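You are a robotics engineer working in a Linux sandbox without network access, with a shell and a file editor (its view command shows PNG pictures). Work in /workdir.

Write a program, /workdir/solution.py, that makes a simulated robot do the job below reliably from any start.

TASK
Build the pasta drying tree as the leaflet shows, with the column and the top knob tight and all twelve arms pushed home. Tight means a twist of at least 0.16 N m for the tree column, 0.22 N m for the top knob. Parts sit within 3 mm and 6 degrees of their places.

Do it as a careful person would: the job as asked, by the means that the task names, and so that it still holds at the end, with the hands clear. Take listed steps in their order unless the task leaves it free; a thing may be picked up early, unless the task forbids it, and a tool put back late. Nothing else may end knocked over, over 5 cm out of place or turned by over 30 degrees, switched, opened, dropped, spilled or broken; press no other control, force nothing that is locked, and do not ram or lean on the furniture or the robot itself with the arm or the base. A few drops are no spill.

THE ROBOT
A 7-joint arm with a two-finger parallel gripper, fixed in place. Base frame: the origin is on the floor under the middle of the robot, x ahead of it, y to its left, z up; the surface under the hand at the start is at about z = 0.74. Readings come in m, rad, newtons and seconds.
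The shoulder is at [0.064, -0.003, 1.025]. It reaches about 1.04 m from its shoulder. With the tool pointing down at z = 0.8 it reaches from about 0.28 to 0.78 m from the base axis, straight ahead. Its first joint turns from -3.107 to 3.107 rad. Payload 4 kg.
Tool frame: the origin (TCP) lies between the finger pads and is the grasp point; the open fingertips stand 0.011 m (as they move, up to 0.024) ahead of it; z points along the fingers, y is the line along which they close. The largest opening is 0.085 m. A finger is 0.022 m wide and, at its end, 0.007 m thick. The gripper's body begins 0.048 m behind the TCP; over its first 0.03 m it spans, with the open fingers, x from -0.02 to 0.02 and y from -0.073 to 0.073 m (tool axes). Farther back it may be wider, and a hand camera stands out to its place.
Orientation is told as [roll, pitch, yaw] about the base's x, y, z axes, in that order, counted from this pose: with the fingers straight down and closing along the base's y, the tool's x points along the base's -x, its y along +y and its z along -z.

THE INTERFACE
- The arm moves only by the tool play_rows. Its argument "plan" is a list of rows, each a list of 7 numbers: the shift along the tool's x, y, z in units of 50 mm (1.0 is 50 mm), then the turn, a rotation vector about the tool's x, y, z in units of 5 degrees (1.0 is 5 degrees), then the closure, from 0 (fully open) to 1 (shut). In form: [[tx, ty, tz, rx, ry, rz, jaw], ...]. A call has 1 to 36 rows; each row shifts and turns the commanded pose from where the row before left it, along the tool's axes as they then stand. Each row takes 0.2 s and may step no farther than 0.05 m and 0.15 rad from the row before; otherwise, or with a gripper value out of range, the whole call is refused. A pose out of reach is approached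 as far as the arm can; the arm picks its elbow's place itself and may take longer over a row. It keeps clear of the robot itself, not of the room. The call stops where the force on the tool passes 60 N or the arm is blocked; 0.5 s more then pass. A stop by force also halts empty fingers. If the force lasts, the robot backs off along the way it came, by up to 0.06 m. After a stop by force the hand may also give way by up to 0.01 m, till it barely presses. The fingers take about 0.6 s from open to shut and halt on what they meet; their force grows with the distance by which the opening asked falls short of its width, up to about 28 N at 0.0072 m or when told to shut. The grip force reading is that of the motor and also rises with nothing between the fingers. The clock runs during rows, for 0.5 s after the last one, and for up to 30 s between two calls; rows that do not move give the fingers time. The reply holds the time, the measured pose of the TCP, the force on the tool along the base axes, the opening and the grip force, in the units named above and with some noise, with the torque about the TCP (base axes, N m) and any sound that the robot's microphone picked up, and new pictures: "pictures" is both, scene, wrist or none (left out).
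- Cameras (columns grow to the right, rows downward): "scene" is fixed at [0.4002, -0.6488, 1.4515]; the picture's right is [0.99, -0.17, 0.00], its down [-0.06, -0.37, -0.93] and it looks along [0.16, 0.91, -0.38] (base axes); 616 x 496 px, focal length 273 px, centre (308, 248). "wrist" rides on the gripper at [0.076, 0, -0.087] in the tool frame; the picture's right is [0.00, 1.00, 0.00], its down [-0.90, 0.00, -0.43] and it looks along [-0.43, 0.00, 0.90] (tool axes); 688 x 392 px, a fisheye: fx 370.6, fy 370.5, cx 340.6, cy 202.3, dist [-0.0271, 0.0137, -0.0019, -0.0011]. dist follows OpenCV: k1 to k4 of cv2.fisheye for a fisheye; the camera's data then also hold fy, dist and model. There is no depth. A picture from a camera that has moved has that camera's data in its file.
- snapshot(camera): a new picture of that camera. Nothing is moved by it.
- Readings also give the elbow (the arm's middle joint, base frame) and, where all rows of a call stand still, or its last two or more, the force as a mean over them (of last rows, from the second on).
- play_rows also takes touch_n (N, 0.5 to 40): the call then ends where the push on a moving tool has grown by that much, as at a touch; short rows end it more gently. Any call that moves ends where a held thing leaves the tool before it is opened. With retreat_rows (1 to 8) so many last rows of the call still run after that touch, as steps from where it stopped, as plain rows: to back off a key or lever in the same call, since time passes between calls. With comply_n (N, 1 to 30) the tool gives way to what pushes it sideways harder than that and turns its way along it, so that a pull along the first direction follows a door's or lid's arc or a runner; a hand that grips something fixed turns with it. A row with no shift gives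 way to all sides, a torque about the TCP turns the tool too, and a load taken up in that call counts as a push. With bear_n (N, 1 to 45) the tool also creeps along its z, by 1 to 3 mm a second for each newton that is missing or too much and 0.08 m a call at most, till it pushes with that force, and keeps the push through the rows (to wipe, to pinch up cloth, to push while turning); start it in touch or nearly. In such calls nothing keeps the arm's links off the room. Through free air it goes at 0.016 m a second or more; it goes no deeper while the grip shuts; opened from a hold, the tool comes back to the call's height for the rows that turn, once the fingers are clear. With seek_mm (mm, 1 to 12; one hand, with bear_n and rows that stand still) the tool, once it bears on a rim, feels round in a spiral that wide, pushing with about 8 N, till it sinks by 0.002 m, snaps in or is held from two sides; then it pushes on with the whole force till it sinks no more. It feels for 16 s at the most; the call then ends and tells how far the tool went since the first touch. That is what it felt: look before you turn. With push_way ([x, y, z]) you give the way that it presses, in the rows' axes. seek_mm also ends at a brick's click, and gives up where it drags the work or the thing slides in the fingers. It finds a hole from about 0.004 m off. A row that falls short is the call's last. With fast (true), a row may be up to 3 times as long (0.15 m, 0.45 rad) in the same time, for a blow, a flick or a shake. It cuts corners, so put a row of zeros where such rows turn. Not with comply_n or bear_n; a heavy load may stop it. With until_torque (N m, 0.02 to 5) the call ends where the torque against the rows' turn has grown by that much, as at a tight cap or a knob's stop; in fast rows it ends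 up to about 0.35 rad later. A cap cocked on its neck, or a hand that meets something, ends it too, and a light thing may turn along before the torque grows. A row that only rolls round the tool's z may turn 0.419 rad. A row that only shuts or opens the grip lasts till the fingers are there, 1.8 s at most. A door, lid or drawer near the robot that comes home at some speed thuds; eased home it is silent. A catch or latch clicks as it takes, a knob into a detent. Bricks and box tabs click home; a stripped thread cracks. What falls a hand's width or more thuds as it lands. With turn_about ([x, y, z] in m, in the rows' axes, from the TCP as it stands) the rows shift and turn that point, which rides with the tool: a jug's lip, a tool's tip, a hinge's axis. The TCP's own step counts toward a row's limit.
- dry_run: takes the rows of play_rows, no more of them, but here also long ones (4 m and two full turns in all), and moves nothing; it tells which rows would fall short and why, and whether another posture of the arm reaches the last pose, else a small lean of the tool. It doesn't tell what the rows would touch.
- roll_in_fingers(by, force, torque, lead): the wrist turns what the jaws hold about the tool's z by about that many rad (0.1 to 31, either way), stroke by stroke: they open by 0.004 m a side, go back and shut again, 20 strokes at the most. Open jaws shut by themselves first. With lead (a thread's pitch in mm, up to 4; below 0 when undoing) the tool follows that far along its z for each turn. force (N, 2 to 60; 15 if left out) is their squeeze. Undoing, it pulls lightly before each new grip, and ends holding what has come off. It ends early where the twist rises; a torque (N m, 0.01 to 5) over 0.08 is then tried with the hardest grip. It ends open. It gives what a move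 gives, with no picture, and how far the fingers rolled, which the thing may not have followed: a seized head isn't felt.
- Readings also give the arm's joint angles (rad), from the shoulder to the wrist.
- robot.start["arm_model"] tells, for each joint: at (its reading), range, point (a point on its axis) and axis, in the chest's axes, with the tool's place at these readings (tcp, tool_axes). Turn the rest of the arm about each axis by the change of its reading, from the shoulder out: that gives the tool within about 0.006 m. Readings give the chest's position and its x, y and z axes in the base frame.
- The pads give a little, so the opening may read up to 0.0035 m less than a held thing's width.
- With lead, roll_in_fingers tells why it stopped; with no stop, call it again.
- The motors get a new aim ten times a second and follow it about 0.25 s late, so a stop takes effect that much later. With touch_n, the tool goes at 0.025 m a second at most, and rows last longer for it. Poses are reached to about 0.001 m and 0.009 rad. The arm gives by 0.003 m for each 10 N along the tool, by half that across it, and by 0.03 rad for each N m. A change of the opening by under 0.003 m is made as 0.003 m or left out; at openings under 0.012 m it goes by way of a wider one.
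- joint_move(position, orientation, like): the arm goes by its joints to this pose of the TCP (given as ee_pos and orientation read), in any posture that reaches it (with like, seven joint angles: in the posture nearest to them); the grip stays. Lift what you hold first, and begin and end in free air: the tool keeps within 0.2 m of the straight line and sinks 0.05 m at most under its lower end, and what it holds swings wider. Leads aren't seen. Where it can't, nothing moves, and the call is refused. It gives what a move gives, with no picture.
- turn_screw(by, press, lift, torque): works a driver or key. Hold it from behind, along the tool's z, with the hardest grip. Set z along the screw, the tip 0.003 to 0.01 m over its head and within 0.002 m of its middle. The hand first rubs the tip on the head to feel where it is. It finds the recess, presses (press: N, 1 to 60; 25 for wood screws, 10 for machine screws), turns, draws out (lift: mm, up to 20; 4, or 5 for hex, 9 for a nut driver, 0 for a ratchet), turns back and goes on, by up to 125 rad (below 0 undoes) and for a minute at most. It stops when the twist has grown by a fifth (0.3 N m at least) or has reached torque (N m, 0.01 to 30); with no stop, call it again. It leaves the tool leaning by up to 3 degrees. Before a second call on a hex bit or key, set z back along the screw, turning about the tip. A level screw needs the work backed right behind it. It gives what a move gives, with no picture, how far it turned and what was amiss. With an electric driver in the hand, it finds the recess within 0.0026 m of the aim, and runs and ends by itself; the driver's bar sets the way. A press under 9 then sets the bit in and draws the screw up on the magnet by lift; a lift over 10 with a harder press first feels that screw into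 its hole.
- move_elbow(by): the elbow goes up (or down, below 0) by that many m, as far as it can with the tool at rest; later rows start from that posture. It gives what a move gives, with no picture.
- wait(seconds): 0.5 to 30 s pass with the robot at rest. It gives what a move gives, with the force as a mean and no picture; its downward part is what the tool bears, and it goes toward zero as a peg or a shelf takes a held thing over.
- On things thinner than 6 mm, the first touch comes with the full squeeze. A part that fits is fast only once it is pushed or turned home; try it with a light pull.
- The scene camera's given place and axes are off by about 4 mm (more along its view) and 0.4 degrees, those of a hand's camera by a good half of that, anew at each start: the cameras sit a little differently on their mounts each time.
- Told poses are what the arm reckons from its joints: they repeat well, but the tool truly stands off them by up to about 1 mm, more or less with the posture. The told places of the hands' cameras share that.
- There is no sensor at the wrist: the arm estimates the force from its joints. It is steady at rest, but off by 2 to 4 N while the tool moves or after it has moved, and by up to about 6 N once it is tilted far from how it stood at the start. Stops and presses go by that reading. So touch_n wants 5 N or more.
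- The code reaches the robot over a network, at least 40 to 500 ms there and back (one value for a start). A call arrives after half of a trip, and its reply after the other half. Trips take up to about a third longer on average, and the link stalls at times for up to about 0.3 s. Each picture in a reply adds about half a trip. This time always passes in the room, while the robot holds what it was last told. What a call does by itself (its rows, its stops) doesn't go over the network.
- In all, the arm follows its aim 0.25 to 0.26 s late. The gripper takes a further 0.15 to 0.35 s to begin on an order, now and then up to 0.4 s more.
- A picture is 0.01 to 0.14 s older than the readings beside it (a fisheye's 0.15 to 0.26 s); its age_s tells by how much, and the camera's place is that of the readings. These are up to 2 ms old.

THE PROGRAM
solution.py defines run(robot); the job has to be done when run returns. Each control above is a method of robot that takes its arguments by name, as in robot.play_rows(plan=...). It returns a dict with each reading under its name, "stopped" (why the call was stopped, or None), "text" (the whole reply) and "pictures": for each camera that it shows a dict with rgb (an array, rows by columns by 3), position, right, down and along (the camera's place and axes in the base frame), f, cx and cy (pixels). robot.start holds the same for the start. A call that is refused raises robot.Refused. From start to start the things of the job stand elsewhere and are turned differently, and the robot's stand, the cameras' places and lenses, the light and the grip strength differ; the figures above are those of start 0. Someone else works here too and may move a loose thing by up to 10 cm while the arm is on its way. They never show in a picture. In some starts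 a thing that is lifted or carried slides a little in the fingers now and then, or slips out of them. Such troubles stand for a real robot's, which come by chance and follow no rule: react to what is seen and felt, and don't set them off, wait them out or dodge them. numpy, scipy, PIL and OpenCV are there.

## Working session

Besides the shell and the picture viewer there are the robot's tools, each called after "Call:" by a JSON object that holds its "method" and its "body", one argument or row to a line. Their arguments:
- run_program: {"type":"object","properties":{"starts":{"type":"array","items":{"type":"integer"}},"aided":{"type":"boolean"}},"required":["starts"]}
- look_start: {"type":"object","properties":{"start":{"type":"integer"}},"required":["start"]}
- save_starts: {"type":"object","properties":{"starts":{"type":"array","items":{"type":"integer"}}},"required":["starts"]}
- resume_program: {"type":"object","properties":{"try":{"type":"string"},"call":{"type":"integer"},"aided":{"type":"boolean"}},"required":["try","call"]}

Start 0 reads:
time: 0.0
ee_pos: [0.2868, 0.3282, 1.0042]
orientation: [0.001, -0.003, -0.002]
force: [0.0, 0.0, 0.0]
ft_torque: [0.0, 0.0, 0.0]
width: 0.0853
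grip_force: 0.0
joint angles: [0.963, 0.255, -0.002, 1.7, 0.002, 1.182, 2.176]
elbow: [0.1251, 0.0841, 1.4319]
chest position: [-0.0002, -0.0001, 1.0248]
chest axes: [[1.0, 0.0, 0.0], [0.0, 1.0, 0.0], [0.0, 0.0, 1.0]]
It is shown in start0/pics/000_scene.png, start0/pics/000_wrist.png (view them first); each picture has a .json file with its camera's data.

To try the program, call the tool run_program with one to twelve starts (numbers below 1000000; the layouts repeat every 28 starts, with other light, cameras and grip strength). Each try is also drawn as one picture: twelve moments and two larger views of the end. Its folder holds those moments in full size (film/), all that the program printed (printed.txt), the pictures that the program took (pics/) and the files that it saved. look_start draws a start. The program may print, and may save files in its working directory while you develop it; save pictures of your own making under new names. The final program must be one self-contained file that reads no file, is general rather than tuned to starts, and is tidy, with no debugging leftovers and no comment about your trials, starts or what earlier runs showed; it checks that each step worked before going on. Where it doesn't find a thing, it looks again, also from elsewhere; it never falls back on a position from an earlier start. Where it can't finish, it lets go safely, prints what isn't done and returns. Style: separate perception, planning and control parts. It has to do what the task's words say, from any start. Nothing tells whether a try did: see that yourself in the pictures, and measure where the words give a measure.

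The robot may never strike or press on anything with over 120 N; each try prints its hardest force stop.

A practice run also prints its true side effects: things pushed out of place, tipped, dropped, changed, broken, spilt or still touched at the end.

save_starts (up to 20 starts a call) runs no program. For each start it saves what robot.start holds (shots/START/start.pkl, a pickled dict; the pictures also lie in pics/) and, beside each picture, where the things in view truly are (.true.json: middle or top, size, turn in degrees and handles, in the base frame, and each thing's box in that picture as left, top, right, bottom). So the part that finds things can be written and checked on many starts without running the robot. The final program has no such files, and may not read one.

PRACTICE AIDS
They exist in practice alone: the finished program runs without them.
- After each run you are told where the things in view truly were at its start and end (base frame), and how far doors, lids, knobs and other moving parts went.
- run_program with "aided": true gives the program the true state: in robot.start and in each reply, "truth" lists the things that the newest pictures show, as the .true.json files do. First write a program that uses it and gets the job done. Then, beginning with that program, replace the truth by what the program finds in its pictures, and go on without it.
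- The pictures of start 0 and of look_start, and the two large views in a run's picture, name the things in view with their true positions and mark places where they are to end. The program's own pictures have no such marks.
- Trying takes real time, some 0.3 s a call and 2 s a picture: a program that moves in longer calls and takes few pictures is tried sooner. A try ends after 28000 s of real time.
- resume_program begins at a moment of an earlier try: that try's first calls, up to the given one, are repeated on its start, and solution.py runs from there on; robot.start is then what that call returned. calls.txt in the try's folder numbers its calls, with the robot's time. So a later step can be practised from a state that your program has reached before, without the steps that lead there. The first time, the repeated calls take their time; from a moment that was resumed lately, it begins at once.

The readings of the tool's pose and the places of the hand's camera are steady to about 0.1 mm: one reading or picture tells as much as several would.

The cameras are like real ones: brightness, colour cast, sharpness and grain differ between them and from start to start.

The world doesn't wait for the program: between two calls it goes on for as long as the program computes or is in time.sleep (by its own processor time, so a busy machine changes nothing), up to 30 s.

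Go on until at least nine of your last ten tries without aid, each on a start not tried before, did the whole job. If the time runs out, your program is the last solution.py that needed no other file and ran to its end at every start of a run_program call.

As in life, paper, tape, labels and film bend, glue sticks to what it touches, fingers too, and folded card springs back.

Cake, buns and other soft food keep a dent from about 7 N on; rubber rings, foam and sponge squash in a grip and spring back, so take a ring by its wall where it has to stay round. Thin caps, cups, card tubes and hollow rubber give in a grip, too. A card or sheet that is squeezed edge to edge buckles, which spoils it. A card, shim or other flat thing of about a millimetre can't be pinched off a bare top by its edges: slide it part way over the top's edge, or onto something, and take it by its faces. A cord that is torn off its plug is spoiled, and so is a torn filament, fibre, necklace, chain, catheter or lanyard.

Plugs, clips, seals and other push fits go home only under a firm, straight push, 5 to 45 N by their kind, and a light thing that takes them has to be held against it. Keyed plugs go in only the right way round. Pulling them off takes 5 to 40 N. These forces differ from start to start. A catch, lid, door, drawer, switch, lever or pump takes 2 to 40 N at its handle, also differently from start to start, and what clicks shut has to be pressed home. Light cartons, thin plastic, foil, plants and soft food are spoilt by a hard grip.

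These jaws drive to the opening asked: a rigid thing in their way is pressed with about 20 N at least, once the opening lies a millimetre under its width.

```bash
cd /workdir; ls -laR . | head -50; cat start0/pics/*.json; nproc; free -g; python3 -V; pip list 2>/dev/null
```

```text
.:
total 16
drwxr-xr-x  4 agent agent 4096 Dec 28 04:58 .
drwxr-xr-x 22 root  root  4096 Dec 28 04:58 ..
drwxr-xr-x  2 agent agent 4096 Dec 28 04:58 pics
drwxr-xr-x  3 agent agent 4096 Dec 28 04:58 start0

./pics:
total 8
drwxr-xr-x 2 agent agent 4096 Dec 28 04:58 .
drwxr-xr-x 4 agent agent 4096 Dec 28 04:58 ..

./start0:
total 12
drwxr-xr-x 3 agent agent 4096 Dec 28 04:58 .
drwxr-xr-x 4 agent agent 4096 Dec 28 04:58 ..
drwxr-xr-x 2 agent agent 4096 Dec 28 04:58 pics

./start0/pics:
total 828
drwxr-xr-x 2 agent agent   4096 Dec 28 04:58 .
drwxr-xr-x 3 agent agent   4096 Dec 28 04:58 ..
-rw-r--r-- 1 agent agent    198 Jan  1  1970 000_scene.json
-rw-r--r-- 1 agent agent 453024 Jan  1  1970 000_scene.png
-rw-r--r-- 1 agent agent    272 Jan  1  1970 000_wrist.json
-rw-r--r-- 1 agent agent 372882 Jan  1  1970 000_wrist.png
{"position": [0.4002, -0.6488, 1.4515], "right": [0.9853, -0.1708, 0.0], "down": [-0.0649, -0.374, -0.9251], "along": [0.1581, 0.9115, -0.3796], "f": 272.9, "cx": 308.0, "cy": 248.0, "age_s": 0.134}{"position": [0.2101, 0.328, 1.0911], "right": [0.0014, 1.0, 0.0037], "down": [0.9011, -0.0028, 0.4337], "along": [0.4337, 0.0028, -0.9011], "f": 370.6, "cx": 340.6, "cy": 202.3, "fy": 370.5, "dist": [-0.0271, 0.0137, -0.0019, -0.0011], "model": "fisheye", "age_s": 0.181}2
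               total        used        free      shared  buff/cache   available
Mem:               3           0           3           0           0           3
Swap:              0           0           0
Python 3.13.15
```

View /workdir/start0/pics/000_scene.png

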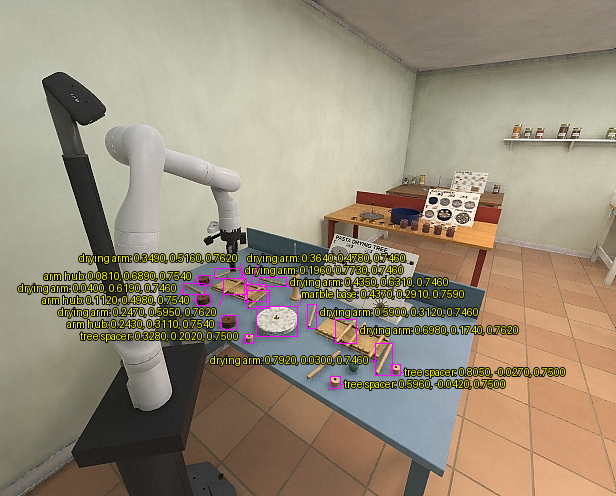

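View /workdir/start0/pics/000_wrist.png

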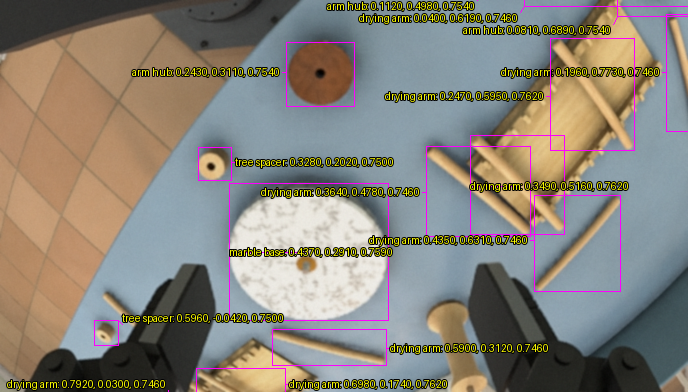

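Call:
{"method": "save_starts", "body": {
  "starts": [0,1,2,3,4,5,6,7,8,9,10,11,12,13]
}}

```text
shots/0: start.pkl, pics/000_scene.true.json, pics/000_wrist.true.json
shots/1: start.pkl, pics/000_scene.true.json, pics/000_wrist.true.json
shots/2: start.pkl, pics/000_scene.true.json, pics/000_wrist.true.json
shots/3: start.pkl, pics/000_scene.true.json, pics/000_wrist.true.json
shots/4: start.pkl, pics/000_scene.true.json, pics/000_wrist.true.json
shots/5: start.pkl, pics/000_scene.true.json, pics/000_wrist.true.json
shots/6: start.pkl, pics/000_scene.true.json, pics/000_wrist.true.json
shots/7: start.pkl, pics/000_scene.true.json, pics/000_wrist.true.json
shots/8: start.pkl, pics/000_scene.true.json, pics/000_wrist.true.json
shots/9: start.pkl, pics/000_scene.true.json, pics/000_wrist.true.json
shots/10: start.pkl, pics/000_scene.true.json, pics/000_wrist.true.json
shots/11: start.pkl, pics/000_scene.true.json, pics/000_wrist.true.json
shots/12: start.pkl, pics/000_scene.true.json, pics/000_wrist.true.json
shots/13: start.pkl, pics/000_scene.true.json, pics/000_wrist.true.json
```

Call:
{"method": "look_start", "body": {
  "start": 1
}}

```text
time: 0.0
ee_pos: [0.3401, -0.2467, 0.9924]
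orientation: [0.0, 0.0, 0.0]
force: [0.0, 0.0, 0.0]
ft_torque: [0.0, 0.0, 0.0]
width: 0.0853
grip_force: 0.1
joint angles: [-0.56, 0.211, 0.202, 1.805, -0.047, 1.131, -2.363]
elbow: [0.133, -0.052, 1.4361]
chest position: [-0.0, 0.0, 1.0248]
chest axes: [[1.0, 0.0004, 0.0], [-0.0004, 1.0, 0.0], [0.0, 0.0, 1.0]]
pictures: runs/002_start1/pics/000_scene.png, runs/002_start1/pics/000_wrist.png
```

```bash
cd /workdir; ls -R shots/0 runs; python3 -c "
import json,pickle
for c in ['scene','wrist']:
    d=json.load(open(f'shots/0/pics/000_{c}.true.json'))
    print(c,type(d))
    for x in (d if isinstance(d,list) else d.items()): print(x)
s=pickle.load(open('shots/0/start.pkl','rb'))
for k,v in s.items():
    if k!='pictures': print(k,v)
print({k:(v if k!='rgb' else v.shape) for k,v in s['pictures']['wrist'].items()})
"; python3 -c "import numpy,scipy,cv2,PIL;print(numpy.__version__,scipy.__version__,cv2.__version__,PIL.__version__)"; python3 -c "import matplotlib"; python3 -c "import sklearn"; python3 -c "import torch"; which gcc cc g++
```

```text
runs:
002_start1

runs/002_start1:
pics

runs/002_start1/pics:
000_scene.json
000_scene.png
000_wrist.json
000_wrist.png

shots/0:
pics
start.pkl

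shots/0/pics:
000_scene.json
000_scene.png
000_scene.true.json
000_wrist.json
000_wrist.png
000_wrist.true.json
scene <class 'dict'>
('time_s', 0.0)
('things', [{'name': 'marble base', 'centre': [0.437, 0.291, 0.759], 'size': [0.17, 0.17, 0.038], 'yaw': -39.0, 'tilt': 0, 'foot_top_z': [0.74, 0.778], 'box': [256, 306, 297, 336]}, {'name': 'arm hub', 'centre': [0.112, 0.498, 0.754], 'size': [0.056, 0.056, 0.028], 'yaw': 165.0, 'tilt': 0, 'foot_top_z': [0.74, 0.768], 'box': [196, 294, 210, 305]}, {'name': 'tree spacer', 'centre': [0.328, 0.202, 0.75], 'size': [0.028, 0.028, 0.02], 'yaw': -157.0, 'tilt': 0, 'foot_top_z': [0.74, 0.76], 'box': [245, 334, 253, 343]}, {'name': 'drying arm', 'centre': [0.196, 0.773, 0.746], 'size': [0.16, 0.012, 0.012], 'yaw': 34.0, 'tilt': 0, 'foot_top_z': [0.74, 0.752], 'box': [214, 268, 241, 278]}, {'name': 'drying arm', 'centre': [0.04, 0.619, 0.746], 'size': [0.16, 0.012, 0.012], 'yaw': 134.0, 'tilt': 0, 'foot_top_z': [0.74, 0.752], 'box': [183, 283, 204, 294]}, {'name': 'drying arm', 'centre': [0.247, 0.595, 0.762], 'size': [0.16, 0.012, 0.012], 'yaw': 52.0, 'tilt': 6, 'foot_top_z': [0.755, 0.769], 'box': [223, 278, 246, 294]}, {'name': 'drying arm', 'centre': [0.364, 0.478, 0.746], 'size': [0.16, 0.012, 0.012], 'yaw': -126.0, 'tilt': 15, 'foot_top_z': [0.738, 0.753], 'box': [247, 290, 269, 308]}, {'name': 'arm hub', 'centre': [0.081, 0.689, 0.754], 'size': [0.056, 0.056, 0.028], 'yaw': 69.0, 'tilt': 0, 'foot_top_z': [0.74, 0.768], 'box': [198, 275, 210, 285]}, {'name': 'tree spacer', 'centre': [0.805, -0.027, 0.75], 'size': [0.028, 0.028, 0.02], 'yaw': 43.0, 'tilt': 0, 'foot_top_z': [0.74, 0.76], 'box': [391, 364, 400, 375]}, {'name': 'drying arm', 'centre': [0.435, 0.631, 0.746], 'size': [0.16, 0.012, 0.012], 'yaw': 144.0, 'tilt': 0, 'foot_top_z':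 [0.74, 0.752], 'box': [259, 277, 286, 286]}, {'name': 'drying arm', 'centre': [0.349, 0.516, 0.762], 'size': [0.16, 0.012, 0.012], 'yaw': 52.0, 'tilt': 6, 'foot_top_z': [0.755, 0.769], 'box': [244, 284, 266, 301]}, {'name': 'drying arm', 'centre': [0.59, 0.312, 0.746], 'size': [0.16, 0.012, 0.012], 'yaw': -111.0, 'tilt': 128, 'foot_top_z': [0.738, 0.754], 'box': [307, 304, 316, 328]}, {'name': 'drying arm', 'centre': [0.792, 0.03, 0.746], 'size': [0.16, 0.012, 0.012], 'yaw': 48.0, 'tilt': 0, 'foot_top_z': [0.74, 0.752], 'box': [375, 343, 392, 375]}, {'name': 'arm hub', 'centre': [0.243, 0.311, 0.754], 'size': [0.056, 0.056, 0.028], 'yaw': -175.0, 'tilt': 0, 'foot_top_z': [0.74, 0.768], 'box': [221, 315, 236, 329]}, {'name': 'tree spacer', 'centre': [0.596, -0.042, 0.75], 'size': [0.028, 0.028, 0.02], 'yaw': 105.0, 'tilt': 0, 'foot_top_z': [0.74, 0.76], 'box': [330, 376, 340, 388]}, {'name': 'drying arm', 'centre': [0.698, 0.174, 0.762], 'size': [0.16, 0.012, 0.012], 'yaw': 46.0, 'tilt': 6, 'foot_top_z': [0.755, 0.769], 'box': [335, 319, 356, 343]}])
wrist <class 'dict'>
('time_s', 0.0)
('things', [{'name': 'marble base', 'centre': [0.437, 0.291, 0.759], 'size': [0.17, 0.17, 0.038], 'yaw': -39.0, 'tilt': 0, 'foot_top_z': [0.74, 0.778], 'box': [229, 183, 388, 320]}, {'name': 'arm hub', 'centre': [0.112, 0.498, 0.754], 'size': [0.056, 0.056, 0.028], 'yaw': 165.0, 'tilt': 0, 'foot_top_z': [0.74, 0.768], 'box': [481, -89, 567, -9]}, {'name': 'tree spacer', 'centre': [0.328, 0.202, 0.75], 'size': [0.028, 0.028, 0.02], 'yaw': -157.0, 'tilt': 0, 'foot_top_z': [0.74, 0.76], 'box': [198, 147, 231, 180]}, {'name': 'drying arm', 'centre': [0.196, 0.773, 0.746], 'size': [0.16, 0.012, 0.012], 'yaw': 34.0, 'tilt': 0, 'foot_top_z': [0.74, 0.752], 'box': [666, 14, 700, 131]}, {'name': 'drying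 arm', 'centre': [0.04, 0.619, 0.746], 'size': [0.16, 0.012, 0.012], 'yaw': 134.0, 'tilt': 0, 'foot_top_z': [0.74, 0.752], 'box': [524, -154, 690, 6]}, {'name': 'drying arm', 'centre': [0.247, 0.595, 0.762], 'size': [0.16, 0.012, 0.012], 'yaw': 52.0, 'tilt': 6, 'foot_top_z': [0.755, 0.769], 'box': [550, 38, 634, 150]}, {'name': 'drying arm', 'centre': [0.364, 0.478, 0.746], 'size': [0.16, 0.012, 0.012], 'yaw': -126.0, 'tilt': 15, 'foot_top_z': [0.738, 0.753], 'box': [426, 146, 530, 236]}, {'name': 'arm hub', 'centre': [0.081, 0.689, 0.754], 'size': [0.056, 0.056, 0.028], 'yaw': 69.0, 'tilt': 0, 'foot_top_z': [0.74, 0.768], 'box': [617, -74, 694, 16]}, {'name': 'tree spacer', 'centre': [0.805, -0.027, 0.75], 'size': [0.028, 0.028, 0.02], 'yaw': 43.0, 'tilt': 0, 'foot_top_z': [0.74, 0.76]}, {'name': 'drying arm', 'centre': [0.435, 0.631, 0.746], 'size': [0.16, 0.012, 0.012], 'yaw': 144.0, 'tilt': 0, 'foot_top_z': [0.74, 0.752], 'box': [534, 195, 620, 291]}, {'name': 'drying arm', 'centre': [0.349, 0.516, 0.762], 'size': [0.16, 0.012, 0.012], 'yaw': 52.0, 'tilt': 6, 'foot_top_z': [0.755, 0.769], 'box': [470, 135, 564, 234]}, {'name': 'drying arm', 'centre': [0.59, 0.312, 0.746], 'size': [0.16, 0.012, 0.012], 'yaw': -111.0, 'tilt': 128, 'foot_top_z': [0.738, 0.754], 'box': [272, 329, 386, 365]}, {'name': 'drying arm', 'centre': [0.792, 0.03, 0.746], 'size': [0.16, 0.012, 0.012], 'yaw': 48.0, 'tilt': 0, 'foot_top_z': [0.74, 0.752], 'box': [172, 405, 216, 430]}, {'name': 'arm hub', 'centre': [0.243, 0.311, 0.754], 'size': [0.056, 0.056, 0.028], 'yaw': -175.0, 'tilt': 0, 'foot_top_z': [0.74, 0.768], 'box': [286, 42, 354, 106]}, {'name': 'tree spacer', 'centre': [0.596, -0.042, 0.75], 'size': [0.028, 0.028, 0.02], 'yaw': 105.0, 'tilt': 0, 'foot_top_z': [0.74, 0.76], 'box': [94,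 320, 118, 345]}, {'name': 'drying arm', 'centre': [0.698, 0.174, 0.762], 'size': [0.16, 0.012, 0.012], 'yaw': 46.0, 'tilt': 6, 'foot_top_z': [0.755, 0.769], 'box': [196, 368, 285, 421]}])
stopped None
text time: 0.0
ee_pos: [0.2868, 0.3282, 1.0042]
orientation: [0.001, -0.003, -0.002]
force: [0.0, 0.0, 0.0]
ft_torque: [0.0, 0.0, 0.0]
width: 0.0853
grip_force: 0.0
joint angles: [0.963, 0.255, -0.002, 1.7, 0.002, 1.182, 2.176]
elbow: [0.1251, 0.0841, 1.4319]
chest position: [-0.0002, -0.0001, 1.0248]
chest axes: [[1.0, 0.0, 0.0], [0.0, 1.0, 0.0], [0.0, 0.0, 1.0]]
time 0.0
ee_pos [0.2868, 0.3282, 1.0042]
orientation [0.001, -0.003, -0.002]
force [0.0, 0.0, 0.0]
ft_torque [0.0, 0.0, 0.0]
width 0.0853
grip_force 0.0
joint angles [0.963, 0.255, -0.002, 1.7, 0.002, 1.182, 2.176]
elbow [0.1251, 0.0841, 1.4319]
chest position [-0.0002, -0.0001, 1.0248]
chest axes [[1.0, 0.0, 0.0], [0.0, 1.0, 0.0], [0.0, 0.0, 1.0]]
arm_model {'at': [0.96325, 0.25569, -0.00087, 1.70065, 0.00192, 1.18141, 2.17555], 'range': [[-3.05433, 3.05433], [-2.19911, 2.19911], [-3.05433, 3.05433], [0.03491, 2.53073], [-3.05433, 3.05433], [-2.04204, 2.04204], [-3.05433, 3.05433]], 'point': [[0.06, 0.0, -0.1284], [0.0644, -0.0031, 0.0], [0.1, 0.037, 0.2035], [0.1251, 0.0843, 0.4071], [0.23, 0.2466, 0.3287], [0.2858, 0.3274, 0.2889], [0.2863, 0.3278, 0.1214]], 'axis': [[0.0, 0.0, 1.0], [-0.8211, 0.5708, 0.0], [-0.1444, -0.2076, -0.9675], [-0.8216, 0.5701, 0.0002], [-0.5282, -0.7613, 0.376], [-0.822, 0.5695, -0.0016], [-0.0036, -0.0023, 1.0]], 'slides': [False, False, False, False, False, False, False], 'tcp': [0.2868, 0.3282, -0.0206], 'tool_axes': [[-1.0, 0.0012, -0.0036], [0.0011, 1.0, 0.0023], [0.0036, 0.0023, -1.0]]}
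{'position': array([0.2101, 0.328 , 1.0911]), 'right': array([0.0014, 1.    , 0.0037]), 'down': array([ 0.9011, -0.0028,  0.4337]), 'along': array([ 0.4337,  0.0028, -0.9011]), 'f': 370.6, 'cx': 340.6, 'cy': 202.3, 'fy': 370.5, 'dist': array([-0.0271,  0.0137, -0.0019, -0.0011]), 'model': 'fisheye', 'age_s': 0.181, 'rgb': (392, 688, 3)}
2.3.5 1.16.1 4.12.0 12.3.0Traceback (most recent call last):
  File "<string>", line 1, in <module>
    import matplotlib
ModuleNotFoundError: No module named 'matplotlib'
Traceback (most recent call last):
  File "<string>", line 1, in <module>
    import sklearn
ModuleNotFoundError: No module named 'sklearn'
Traceback (most recent call last):
  File "<string>", line 1, in <module>
    import torch
ModuleNotFoundError: No module named 'torch'
which: no gcc in (/usr/local/sbin:/usr/local/bin:/usr/sbin:/usr/bin:/sbin:/bin)
which: no cc in (/usr/local/sbin:/usr/local/bin:/usr/sbin:/usr/bin:/sbin:/bin)
which: no g++ in (/usr/local/sbin:/usr/local/bin:/usr/sbin:/usr/bin:/sbin:/bin)
```

View /workdir/runs/002_start1/pics/000_scene.png

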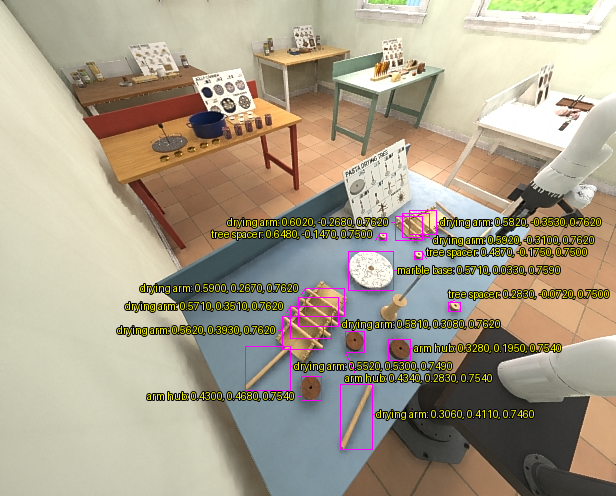

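View /workdir/runs/002_start1/pics/000_wrist.png

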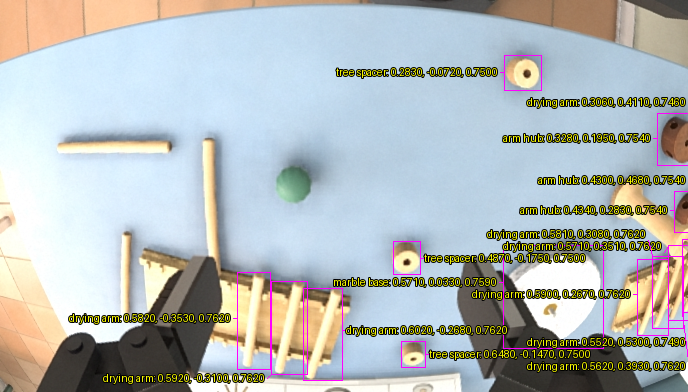

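```bash
cd /workdir; mkdir -p tmp; python3 -c "
import pickle,cv2,numpy as np
ims=[]
for i in range(6):
    s=pickle.load(open(f'shots/{i}/start.pkl','rb'))
    ims.append(s['pictures']['scene']['rgb'][:,:,::-1])
cv2.imwrite('tmp/a.png',np.vstack([np.hstack(ims[:3]),np.hstack(ims[3:])]))
ims=[]
for i in range(8):
    s=pickle.load(open(f'shots/{i}/start.pkl','rb'))
    ims.append(s['pictures']['wrist']['rgb'][:,:,::-1])
cv2.imwrite('tmp/b.png',np.vstack([np.hstack(ims[k:k+2]) for k in range(0,8,2)]))
"
python3 -c "
import json
for i in range(14):
    seen={}
    for c in ['scene','wrist']:
        d=json.load(open(f'/workdir/shots/{i}/pics/000_{c}.true.json'))
        for t in d['things']: seen[(t['name'],tuple(t['centre']))]=t
    from collections import Counter
    print(i,Counter(k[0] for k in seen))
    for k,t in seen.items():
        if t['name'] not in ('drying arm','arm hub','tree spacer'): print('   ',t)
"
```

```text
0 Counter({'drying arm': 9, 'arm hub': 3, 'tree spacer': 3, 'marble base': 1})
    {'name': 'marble base', 'centre': [0.437, 0.291, 0.759], 'size': [0.17, 0.17, 0.038], 'yaw': -39.0, 'tilt': 0, 'foot_top_z': [0.74, 0.778], 'box': [229, 183, 388, 320]}
1 Counter({'drying arm': 9, 'arm hub': 3, 'tree spacer': 3, 'marble base': 1})
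    {'name': 'marble base', 'centre': [0.571, 0.033, 0.759], 'size': [0.17, 0.17, 0.038], 'yaw': -91.0, 'tilt': 0, 'foot_top_z': [0.74, 0.778], 'box': [503, 245, 603, 348]}
2 Counter({'drying arm': 9, 'arm hub': 3, 'tree spacer': 3, 'marble base': 1})
    {'name': 'marble base', 'centre': [0.357, -0.083, 0.759], 'size': [0.17, 0.17, 0.038], 'yaw': 104.0, 'tilt': 0, 'foot_top_z': [0.74, 0.778], 'box': [468, 62, 598, 207]}
3 Counter({'drying arm': 9, 'arm hub': 3, 'tree spacer': 3, 'marble base': 1})
    {'name': 'marble base', 'centre': [0.424, 0.325, 0.759], 'size': [0.17, 0.17, 0.038], 'yaw': -38.0, 'tilt': 0, 'foot_top_z': [0.74, 0.778], 'box': [218, 184, 379, 321]}
4 Counter({'drying arm': 9, 'arm hub': 3, 'tree spacer': 3, 'marble base': 1})
    {'name': 'marble base', 'centre': [0.578, 0.048, 0.759], 'size': [0.17, 0.17, 0.038], 'yaw': 8.0, 'tilt': 0, 'foot_top_z': [0.74, 0.778], 'box': [526, 232, 620, 328]}
5 Counter({'drying arm': 9, 'arm hub': 3, 'tree spacer': 3, 'marble base': 1})
    {'name': 'marble base', 'centre': [0.447, 0.065, 0.759], 'size': [0.17, 0.17, 0.038], 'yaw': 3.0, 'tilt': 0, 'foot_top_z': [0.74, 0.778], 'box': [586, 81, 693, 231]}
6 Counter({'drying arm': 9, 'arm hub': 3, 'tree spacer': 3, 'marble base': 1})
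    {'name': 'marble base', 'centre': [0.455, 0.07, 0.759], 'size': [0.17, 0.17, 0.038], 'yaw': -90.0, 'tilt': 0, 'foot_top_z': [0.74, 0.778], 'box': [126, 7, 290, 179]}
7 Counter({'drying arm': 9, 'arm hub': 3, 'tree spacer': 3, 'marble base': 1})
    {'name': 'marble base', 'centre': [0.449, 0.265, 0.759], 'size': [0.17, 0.17, 0.038], 'yaw': -45.0, 'tilt': 0, 'foot_top_z': [0.74, 0.778], 'box': [295, 118, 437, 253]}
8 Counter({'drying arm': 9, 'arm hub': 3, 'tree spacer': 3, 'marble base': 1})
    {'name': 'marble base', 'centre': [0.465, -0.126, 0.759], 'size': [0.17, 0.17, 0.038], 'yaw': 15.0, 'tilt': 0, 'foot_top_z': [0.74, 0.778], 'box': [69, -15, 205, 140]}
9 Counter({'drying arm': 9, 'arm hub': 3, 'tree spacer': 3, 'marble base': 1})
    {'name': 'marble base', 'centre': [0.477, 0.426, 0.759], 'size': [0.17, 0.17, 0.038], 'yaw': 120.0, 'tilt': 0, 'foot_top_z': [0.74, 0.778], 'box': [567, -3, 695, 168]}
10 Counter({'drying arm': 9, 'arm hub': 3, 'tree spacer': 3, 'marble base': 1})
    {'name': 'marble base', 'centre': [0.542, 0.094, 0.759], 'size': [0.17, 0.17, 0.038], 'yaw': 173.0, 'tilt': 0, 'foot_top_z': [0.74, 0.778], 'box': [138, 136, 262, 265]}
11 Counter({'drying arm': 9, 'arm hub': 3, 'tree spacer': 3, 'marble base': 1})
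    {'name': 'marble base', 'centre': [0.378, 0.407, 0.759], 'size': [0.17, 0.17, 0.038], 'yaw': -45.0, 'tilt': 0, 'foot_top_z': [0.74, 0.778], 'box': [265, 262, 413, 371]}
12 Counter({'drying arm': 9, 'arm hub': 3, 'tree spacer': 3, 'marble base': 1})
    {'name': 'marble base', 'centre': [0.334, 0.255, 0.759], 'size': [0.17, 0.17, 0.038], 'yaw': 28.0, 'tilt': 0, 'foot_top_z': [0.74, 0.778], 'box': [167, 65, 333, 232]}
13 Counter({'drying arm': 9, 'arm hub': 3, 'tree spacer': 3, 'marble base': 1})
    {'name': 'marble base', 'centre': [0.375, 0.314, 0.759], 'size': [0.17, 0.17, 0.038], 'yaw': 41.0, 'tilt': 0, 'foot_top_z': [0.74, 0.778], 'box': [215, 134, 355, 269]}
```

View /workdir/tmp/a.png

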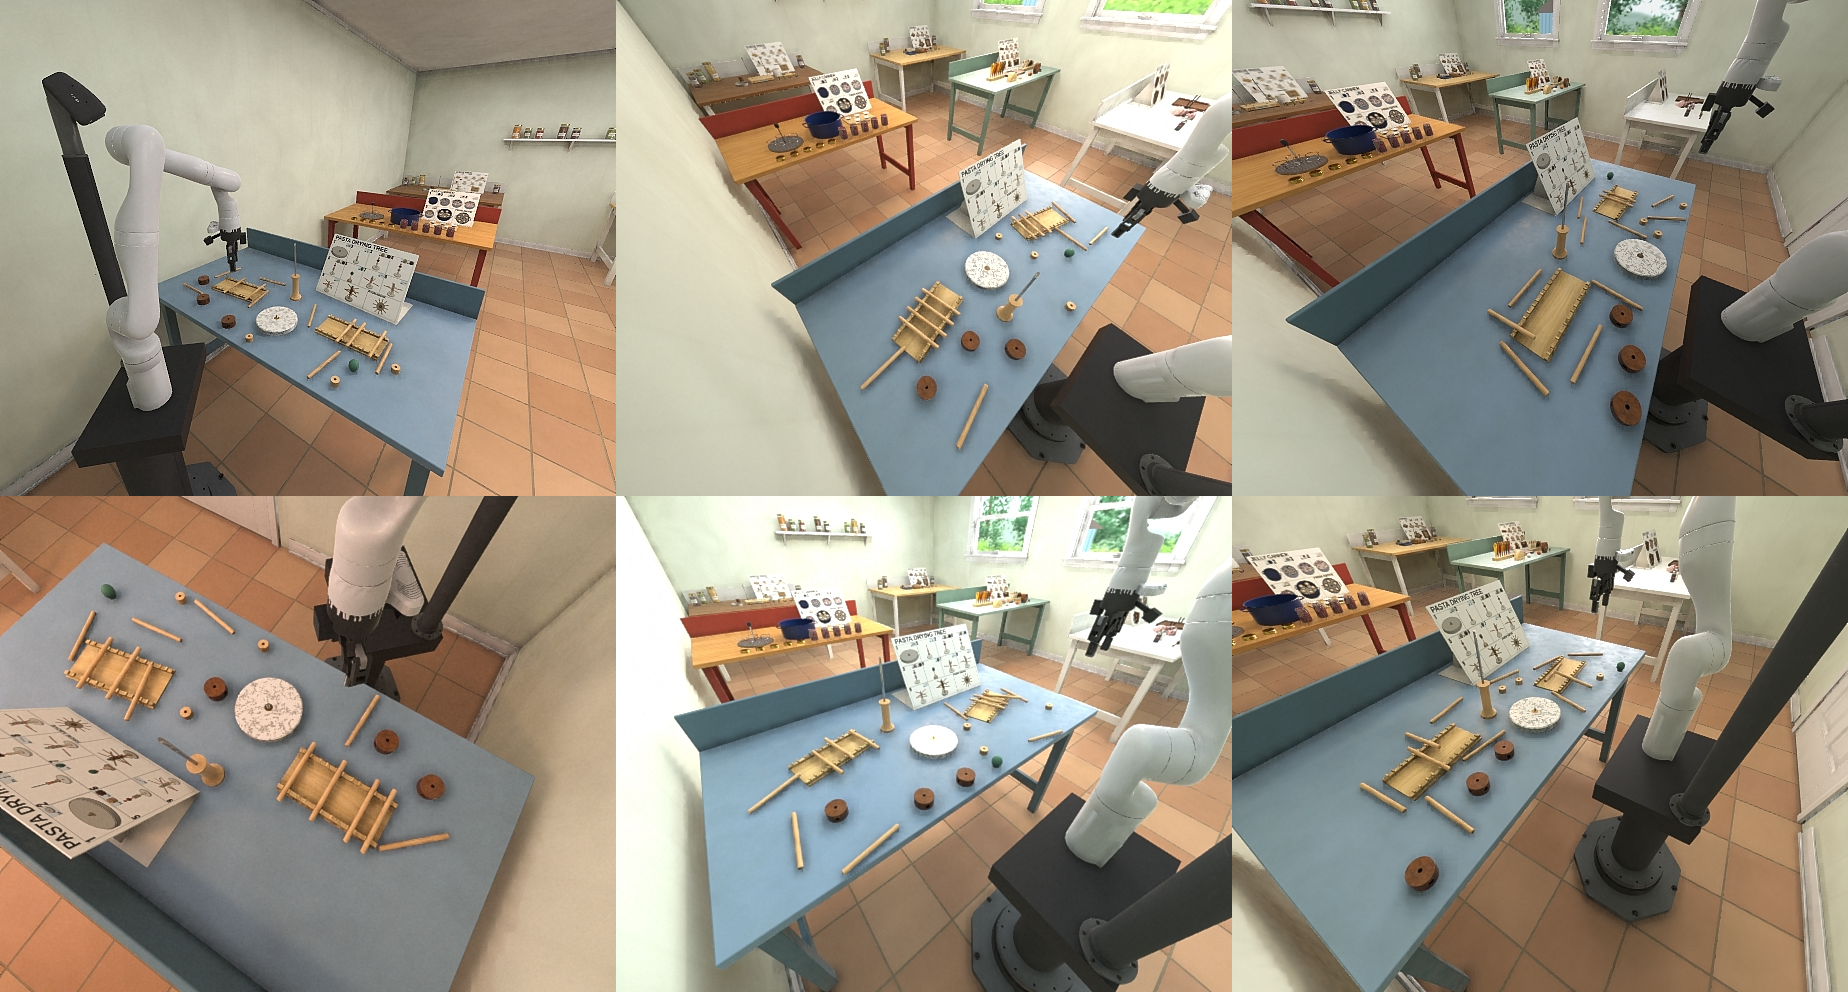

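View /workdir/tmp/b.png

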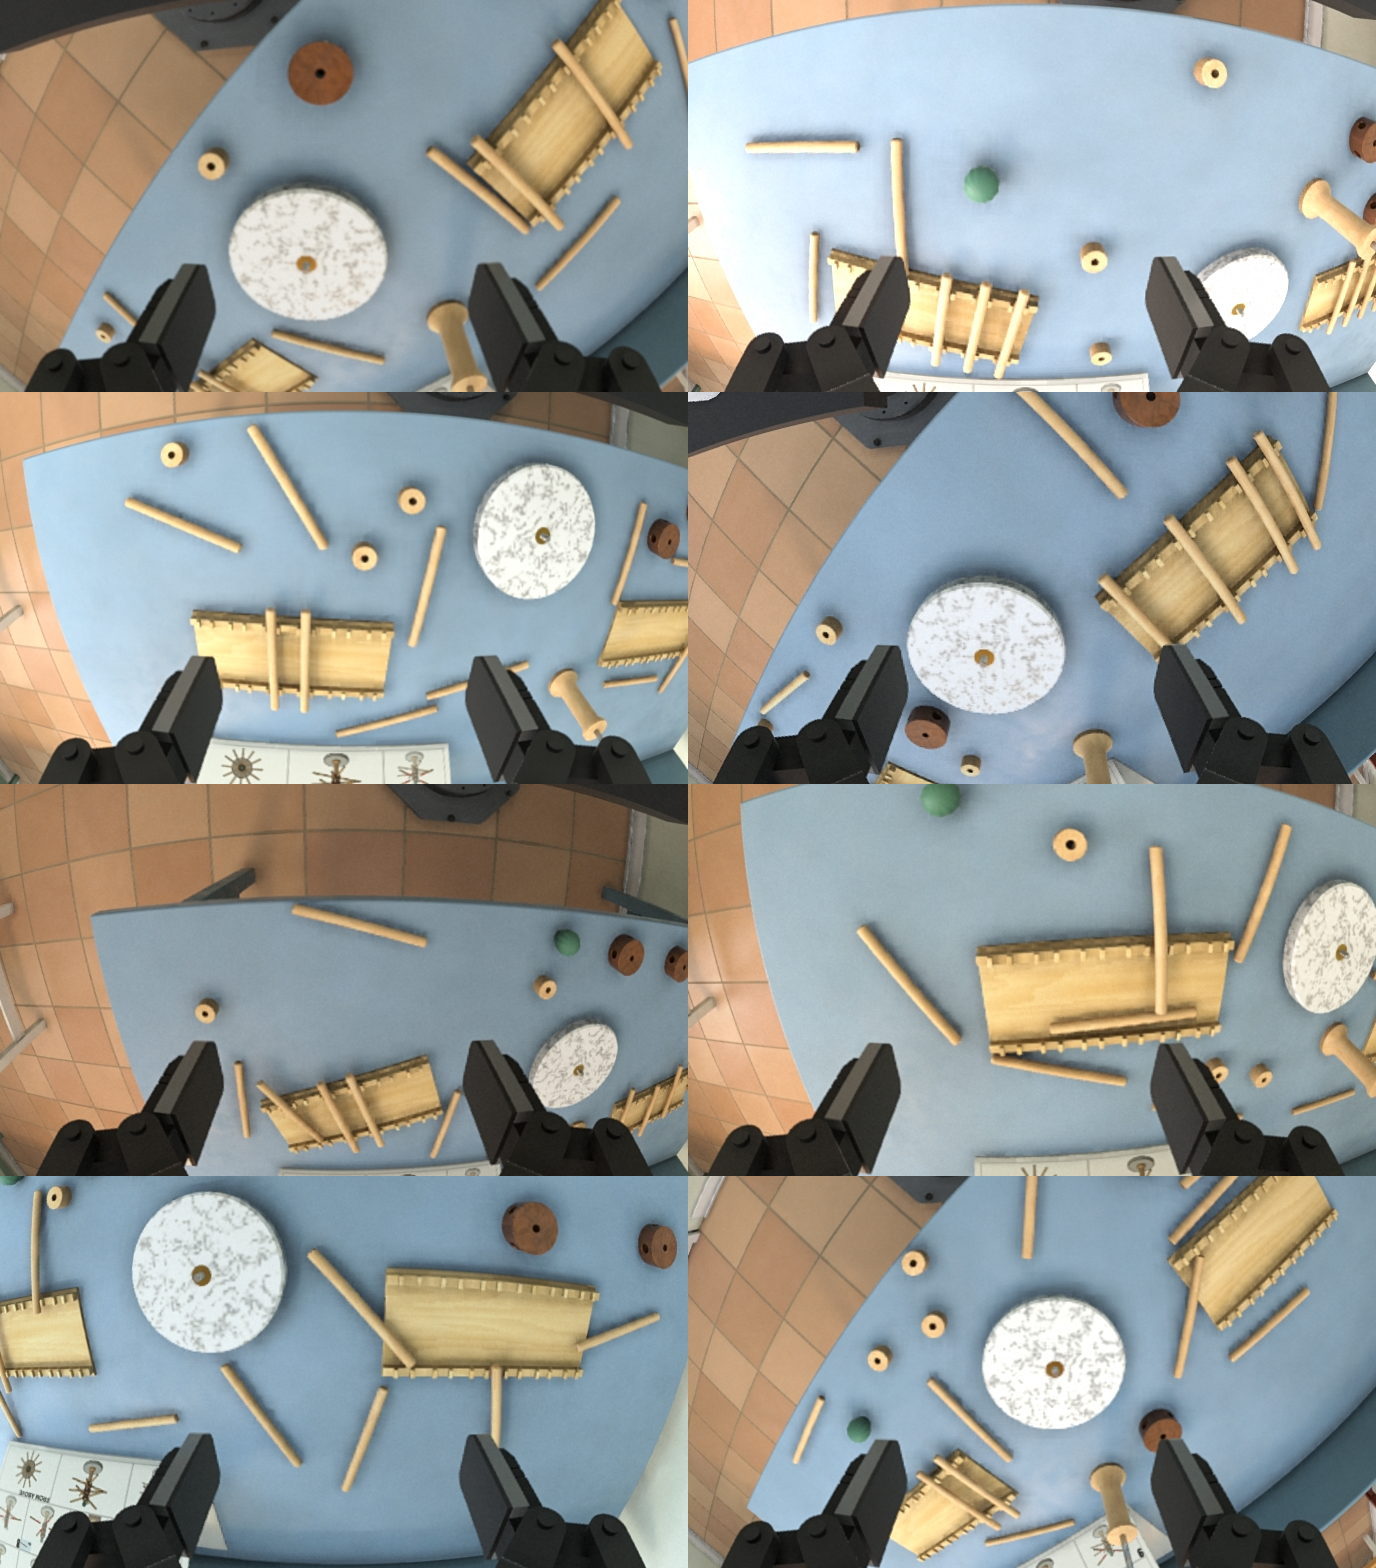

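```bash
cd /workdir; cat > tmp/geo.py <<'EOF'
import numpy as np, cv2, json, pickle
from scipy.spatial.transform import Rotation as Rot
def rays(cam, uv):
    uv=np.atleast_2d(np.asarray(uv,float))
    x=(uv[:,0]-cam['cx'])/cam['f']; y=(uv[:,1]-cam['cy'])/cam.get('fy',cam['f'])
    if cam.get('model')=='fisheye':
        k=cam['dist']; rd=np.hypot(x,y); th=rd.copy()
        for _ in range(8):
            t2=th*th
            th=rd/(1+k[0]*t2+k[1]*t2**2+k[2]*t2**3+k[3]*t2**4)
        s=np.sin(th)/np.maximum(rd,1e-9)
        d=np.stack([x*s,y*s,np.cos(th)],1)
    else:
        d=np.stack([x,y,np.ones_like(x)],1); d/=np.linalg.norm(d,axis=1,keepdims=True)
    return d@np.array([cam['right'],cam['down'],cam['along']])
def on_plane(cam,uv,z):
    d=rays(cam,uv); p=np.array(cam['position'])
    return p+d*((z-p[2])/d[:,2])[:,None]
def project(cam,P):
    P=np.atleast_2d(P)
    q=(P-np.array(cam['position']))@np.array([cam['right'],cam['down'],cam['along']]).T
    if cam.get('model')=='fisheye':
        k=cam['dist']; r=np.hypot(q[:,0],q[:,1]); th=np.arctan2(r,q[:,2]); t2=th*th
        s=th*(1+k[0]*t2+k[1]*t2**2+k[2]*t2**3+k[3]*t2**4)/np.maximum(r,1e-9)
    else: s=1/q[:,2]
    return np.stack([cam['cx']+cam['f']*q[:,0]*s,cam['cy']+cam.get('fy',cam['f'])*q[:,1]*s],1)
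def load(path):
    c=json.load(open(path.replace('.png','.json'))); c['rgb']=cv2.imread(path)[:,:,::-1].copy(); return c
EOF
python3 -c "
import sys; sys.path.insert(0,'tmp')
from geo import *
s=pickle.load(open('shots/0/start.pkl','rb'))
c=s['pictures']['scene']
print(on_plane(c,[(317,298),(400,324),(296,299),(354,370)],0.74))
cv2.imwrite('tmp/a.png',cv2.resize(c['rgb'][220:400,180:440,::-1],None,fx=5,fy=5,interpolation=cv2.INTER_CUBIC))
"
```

```text
[[ 0.63175867  0.43620518  0.74      ]
 [ 0.9274234   0.18834882  0.74      ]
 [ 0.53238904  0.44470916  0.74      ]
 [ 0.66497732 -0.00695763  0.74      ]]
```

View /workdir/tmp/a.png

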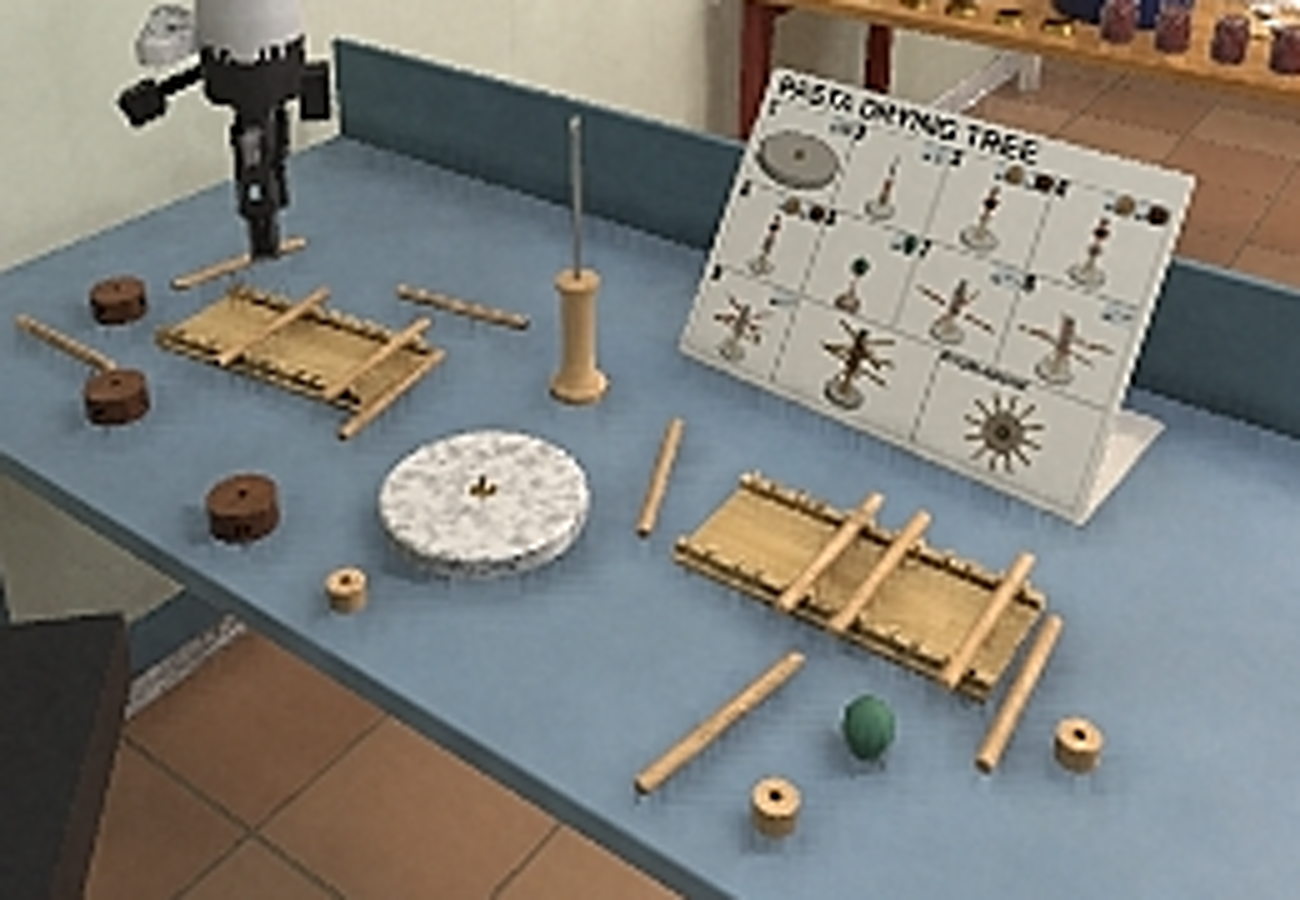

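```bash
cd /workdir; cat > tmp/explib.py <<'EOF'
import numpy as np, cv2, json
from scipy.spatial.transform import Rotation as Rot
R0=np.diag([-1.,1,-1])
def Rof(o): return Rot.from_euler('xyz',o).as_matrix()@R0
def Oof(R): return Rot.from_matrix(R@R0).as_euler('xyz')
CAMP=np.array([0.076,0,-0.087])
CAMR=np.array([[0,1,0],[-0.9011,0,-0.4337],[-0.4337,0,0.9011]])
def cam_pose(pos,look,up=(0,0,1)):
    a=np.array(look,float)-pos; a/=np.linalg.norm(a)
    r=np.cross(a,up); r/=np.linalg.norm(r); d=np.cross(a,r)
    R=np.array([r,d,a]).T@CAMR
    return np.array(pos)-R@CAMP,R
def show(r):
    print(r['text'])
def jm(robot,p,R,**k):
    try:
        r=robot.joint_move(position=[float(x) for x in p],orientation=[float(x) for x in Oof(R)],**k)
        show(r); return r
    except robot.Refused as e:
        print('REFUSED',e); return None
def look(robot,pos,at,up=(0,0,1)):
    p,R=cam_pose(np.array(pos,float),at,up)
    print('tcp',p, 'z',R[:,2])
    r=jm(robot,p,R)
    if r:
        robot.wait(seconds=0.5)
        return robot.snapshot(camera='wrist')
EOF
cat tmp/explib.py > solution.py; cat >> solution.py <<'EOF'
def run(robot):
    jm(robot,[0.35,0.2,1.15],Rof([0,0,2.5]))
    c=np.array([0.81,0.35,0.87]); n=np.array([-0.6,-0.72,0.34]); t=np.array([0.766,-0.643,0]); u=np.cross(n,t)
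    print(u)
    r=look(robot,c+n*0.28+[0,0,0.06],c-[0,0,0.0])
    print(r.keys()); print(r['text'])
    for a in (-0.1,0.0,0.1):
        for b in (0.06,-0.04):
            cc=c+t*a+u*b
            look(robot,cc+n*0.17+[0,0,0.03],cc)
EOF
```

```text
(no output)
```

Call:
{"method": "run_program", "body": {
  "starts": [0],
  "aided": true
}}

```text
start 0: the program ran to its end; ended at 41 s after 22 calls; force stops 0; side effects: none; picture: runs/003_start0/film.png
truly, at the start (base frame, m): marble base middle [0.437, 0.291, 0.759], turned -39.0 degrees; arm hub middle [0.112, 0.498, 0.754], turned 165.0 degrees; tree spacer middle [0.328, 0.202, 0.75], turned -157.0 degrees; drying arm middle [0.196, 0.773, 0.746], turned 34.0 degrees; drying arm middle [0.04, 0.619, 0.746], turned 134.0 degrees; drying arm middle [0.247, 0.595, 0.762], turned 52.0 degrees; drying arm middle [0.364, 0.478, 0.746], turned -126.0 degrees; arm hub middle [0.081, 0.689, 0.754], turned 69.0 degrees; tree spacer middle [0.805, -0.027, 0.75], turned 43.0 degrees; drying arm middle [0.435, 0.631, 0.746], turned 144.0 degrees; drying arm middle [0.349, 0.516, 0.762], turned 52.0 degrees; drying arm middle [0.59, 0.312, 0.746], turned -111.0 degrees; drying arm middle [0.792, 0.03, 0.746], turned 48.0 degrees; arm hub middle [0.243, 0.311, 0.754], turned -175.0 degrees; tree spacer middle [0.596, -0.042, 0.75], turned 105.0 degrees; drying arm middle [0.698, 0.174, 0.762], turned 46.0 degrees
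truly, at the end (base frame, m): marble base middle [0.437, 0.291, 0.759], turned -39.0 degrees; tree spacer middle [0.328, 0.202, 0.75], turned -157.0 degrees; drying arm middle [0.196, 0.773, 0.746], turned 34.0 degrees; drying arm middle [0.04, 0.619, 0.746], turned 134.0 degrees; drying arm middle [0.247, 0.595, 0.762], turned 52.0 degrees; drying arm middle [0.364, 0.478, 0.746], turned -126.0 degrees; arm hub middle [0.081, 0.689, 0.754], turned 69.0 degrees; tree spacer middle [0.805, -0.027, 0.75], turned 43.0 degrees; drying arm middle [0.435, 0.631, 0.746], turned 144.0 degrees; drying arm middle [0.349, 0.516, 0.762], turned 52.0 degrees; drying arm middle [0.59, 0.312, 0.746], turned -111.0 degrees; drying arm middle [0.792, 0.03, 0.746], turned 48.0 degrees; tree spacer middle [0.596, -0.042, 0.75], turned 105.0 degrees; drying arm middle [0.581, 0.037, 0.746], turned 35.0 degrees; drying arm middle [0.79, 0.084, 0.762], turned 46.0 degrees; tree column middle [0.538, 0.464, 0.88], turned 99.0 degrees
19, 0.53]
width: 0.0853
grip_force: 0.0
joint angles: [-0.265, 1.314, -0.937, 1.77, 0.651, -0.749, 0.565]
elbow: [0.449, -0.1141, 1.137]
chest position: [-0.0002, -0.0001, 1.0248]
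chest axes: [[1.0, 0.0001, 0.0], [-0.0001, 1.0, 0.0], [0.0, 0.0, 1.0]]
tcp [0.67559027 0.34500448 0.83962976] z [ 0.6392381   0.76708572 -0.05505494]
time: 24.9
ee_pos: [0.6757, 0.3452, 0.8397]
orientation: [-0.059, 1.517, -2.323]
force: [1.9, -1.1, 1.9]
ft_torque: [-0.26, 0.46, 0.47]
width: 0.0853
grip_force: 0.1
joint angles: [-0.302, 1.499, -0.845, 1.782, 0.812, -0.864, 0.597]
elbow: [0.458, -0.1319, 1.0601]
chest position: [-0.0002, -0.0001, 1.0248]
chest axes: [[1.0, 0.0, 0.0], [0.0, 1.0, 0.0], [0.0, 0.0, 1.0]]
tcp [0.77405227 0.30674848 0.93336176] z [ 0.6392381   0.76708572 -0.05505494]
time: 28.7
ee_pos: [0.7743, 0.3064, 0.9339]
orientation: [0.009, 1.522, -2.255]
force: [1.2, 0.7, 0.5]
ft_torque: [-0.2, 0.28, 0.19]
width: 0.0853
grip_force: 0.0
joint angles: [-0.382, 1.37, -0.981, 1.541, 1.028, -0.538, 0.239]
elbow: [0.4389, -0.161, 1.1138]
chest position: [-0.0002, -0.0001, 1.0248]
chest axes: [[1.0, 0.0, 0.0], [0.0, 1.0, 0.0], [0.0, 0.0, 1.0]]
tcp [0.75219027 0.28070448 0.83962976] z [ 0.6392381   0.76708572 -0.05505494]
time: 31.7
ee_pos: [0.7523, 0.281, 0.8392]
orientation: [-0.007, 1.518, -2.273]
force: [2.0, -0.1, 2.7]
ft_torque: [-0.44, 0.4, 0.4]
width: 0.0853
grip_force: 0.1
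joint angles: [-0.422, 1.536, -0.901, 1.55, 1.147, -0.648, 0.283]
elbow: [0.4401, -0.1798, 1.0451]
chest position: [-0.0002, -0.0001, 1.0248]
chest axes: [[1.0, 0.0, 0.0], [0.0, 1.0, 0.0], [0.0, 0.0, 1.0]]
tcp [0.85065227 0.24244848 0.93336176] z [ 0.6392381   0.76708572 -0.05505494]
time: 36.4
ee_pos: [0.8507, 0.2424, 0.9336]
orientation: [-0.032, 1.513, -2.295]
force: [2.5, 0.0, -0.9]
ft_torque: [-0.07, 0.24, 0.33]
width: 0.0853
grip_force: 0.1
joint angles: [-0.204, 1.227, -0.435, 1.244, 1.272, -0.838, -0.469]
elbow: [0.4461, -0.0859, 1.1689]
chest position: [-0.0002, -0.0001, 1.0248]
chest axes: [[1.0, 0.0, 0.0], [0.0, 1.0, 0.0], [0.0, 0.0, 1.0]]
tcp [0.82879027 0.21640448 0.83962976] z [ 0.6392381   0.76708572 -0.05505494]
time: 39.4
ee_pos: [0.8293, 0.2163, 0.8399]
orientation: [-0.05, 1.516, -2.316]
force: [2.7, 0.0, 2.6]
ft_torque: [-0.35, 0.35, 0.51]
width: 0.0853
grip_force: 0.1
joint angles: [-0.246, 1.384, -0.408, 1.253, 1.264, -0.944, -0.326]
elbow: [0.4589, -0.1069, 1.105]
chest position: [-0.0002, -0.0001, 1.0248]
chest axes: [[1.0, 0.0, 0.0], [0.0, 1.0, 0.0], [0.0, 0.0, 1.0]]
```

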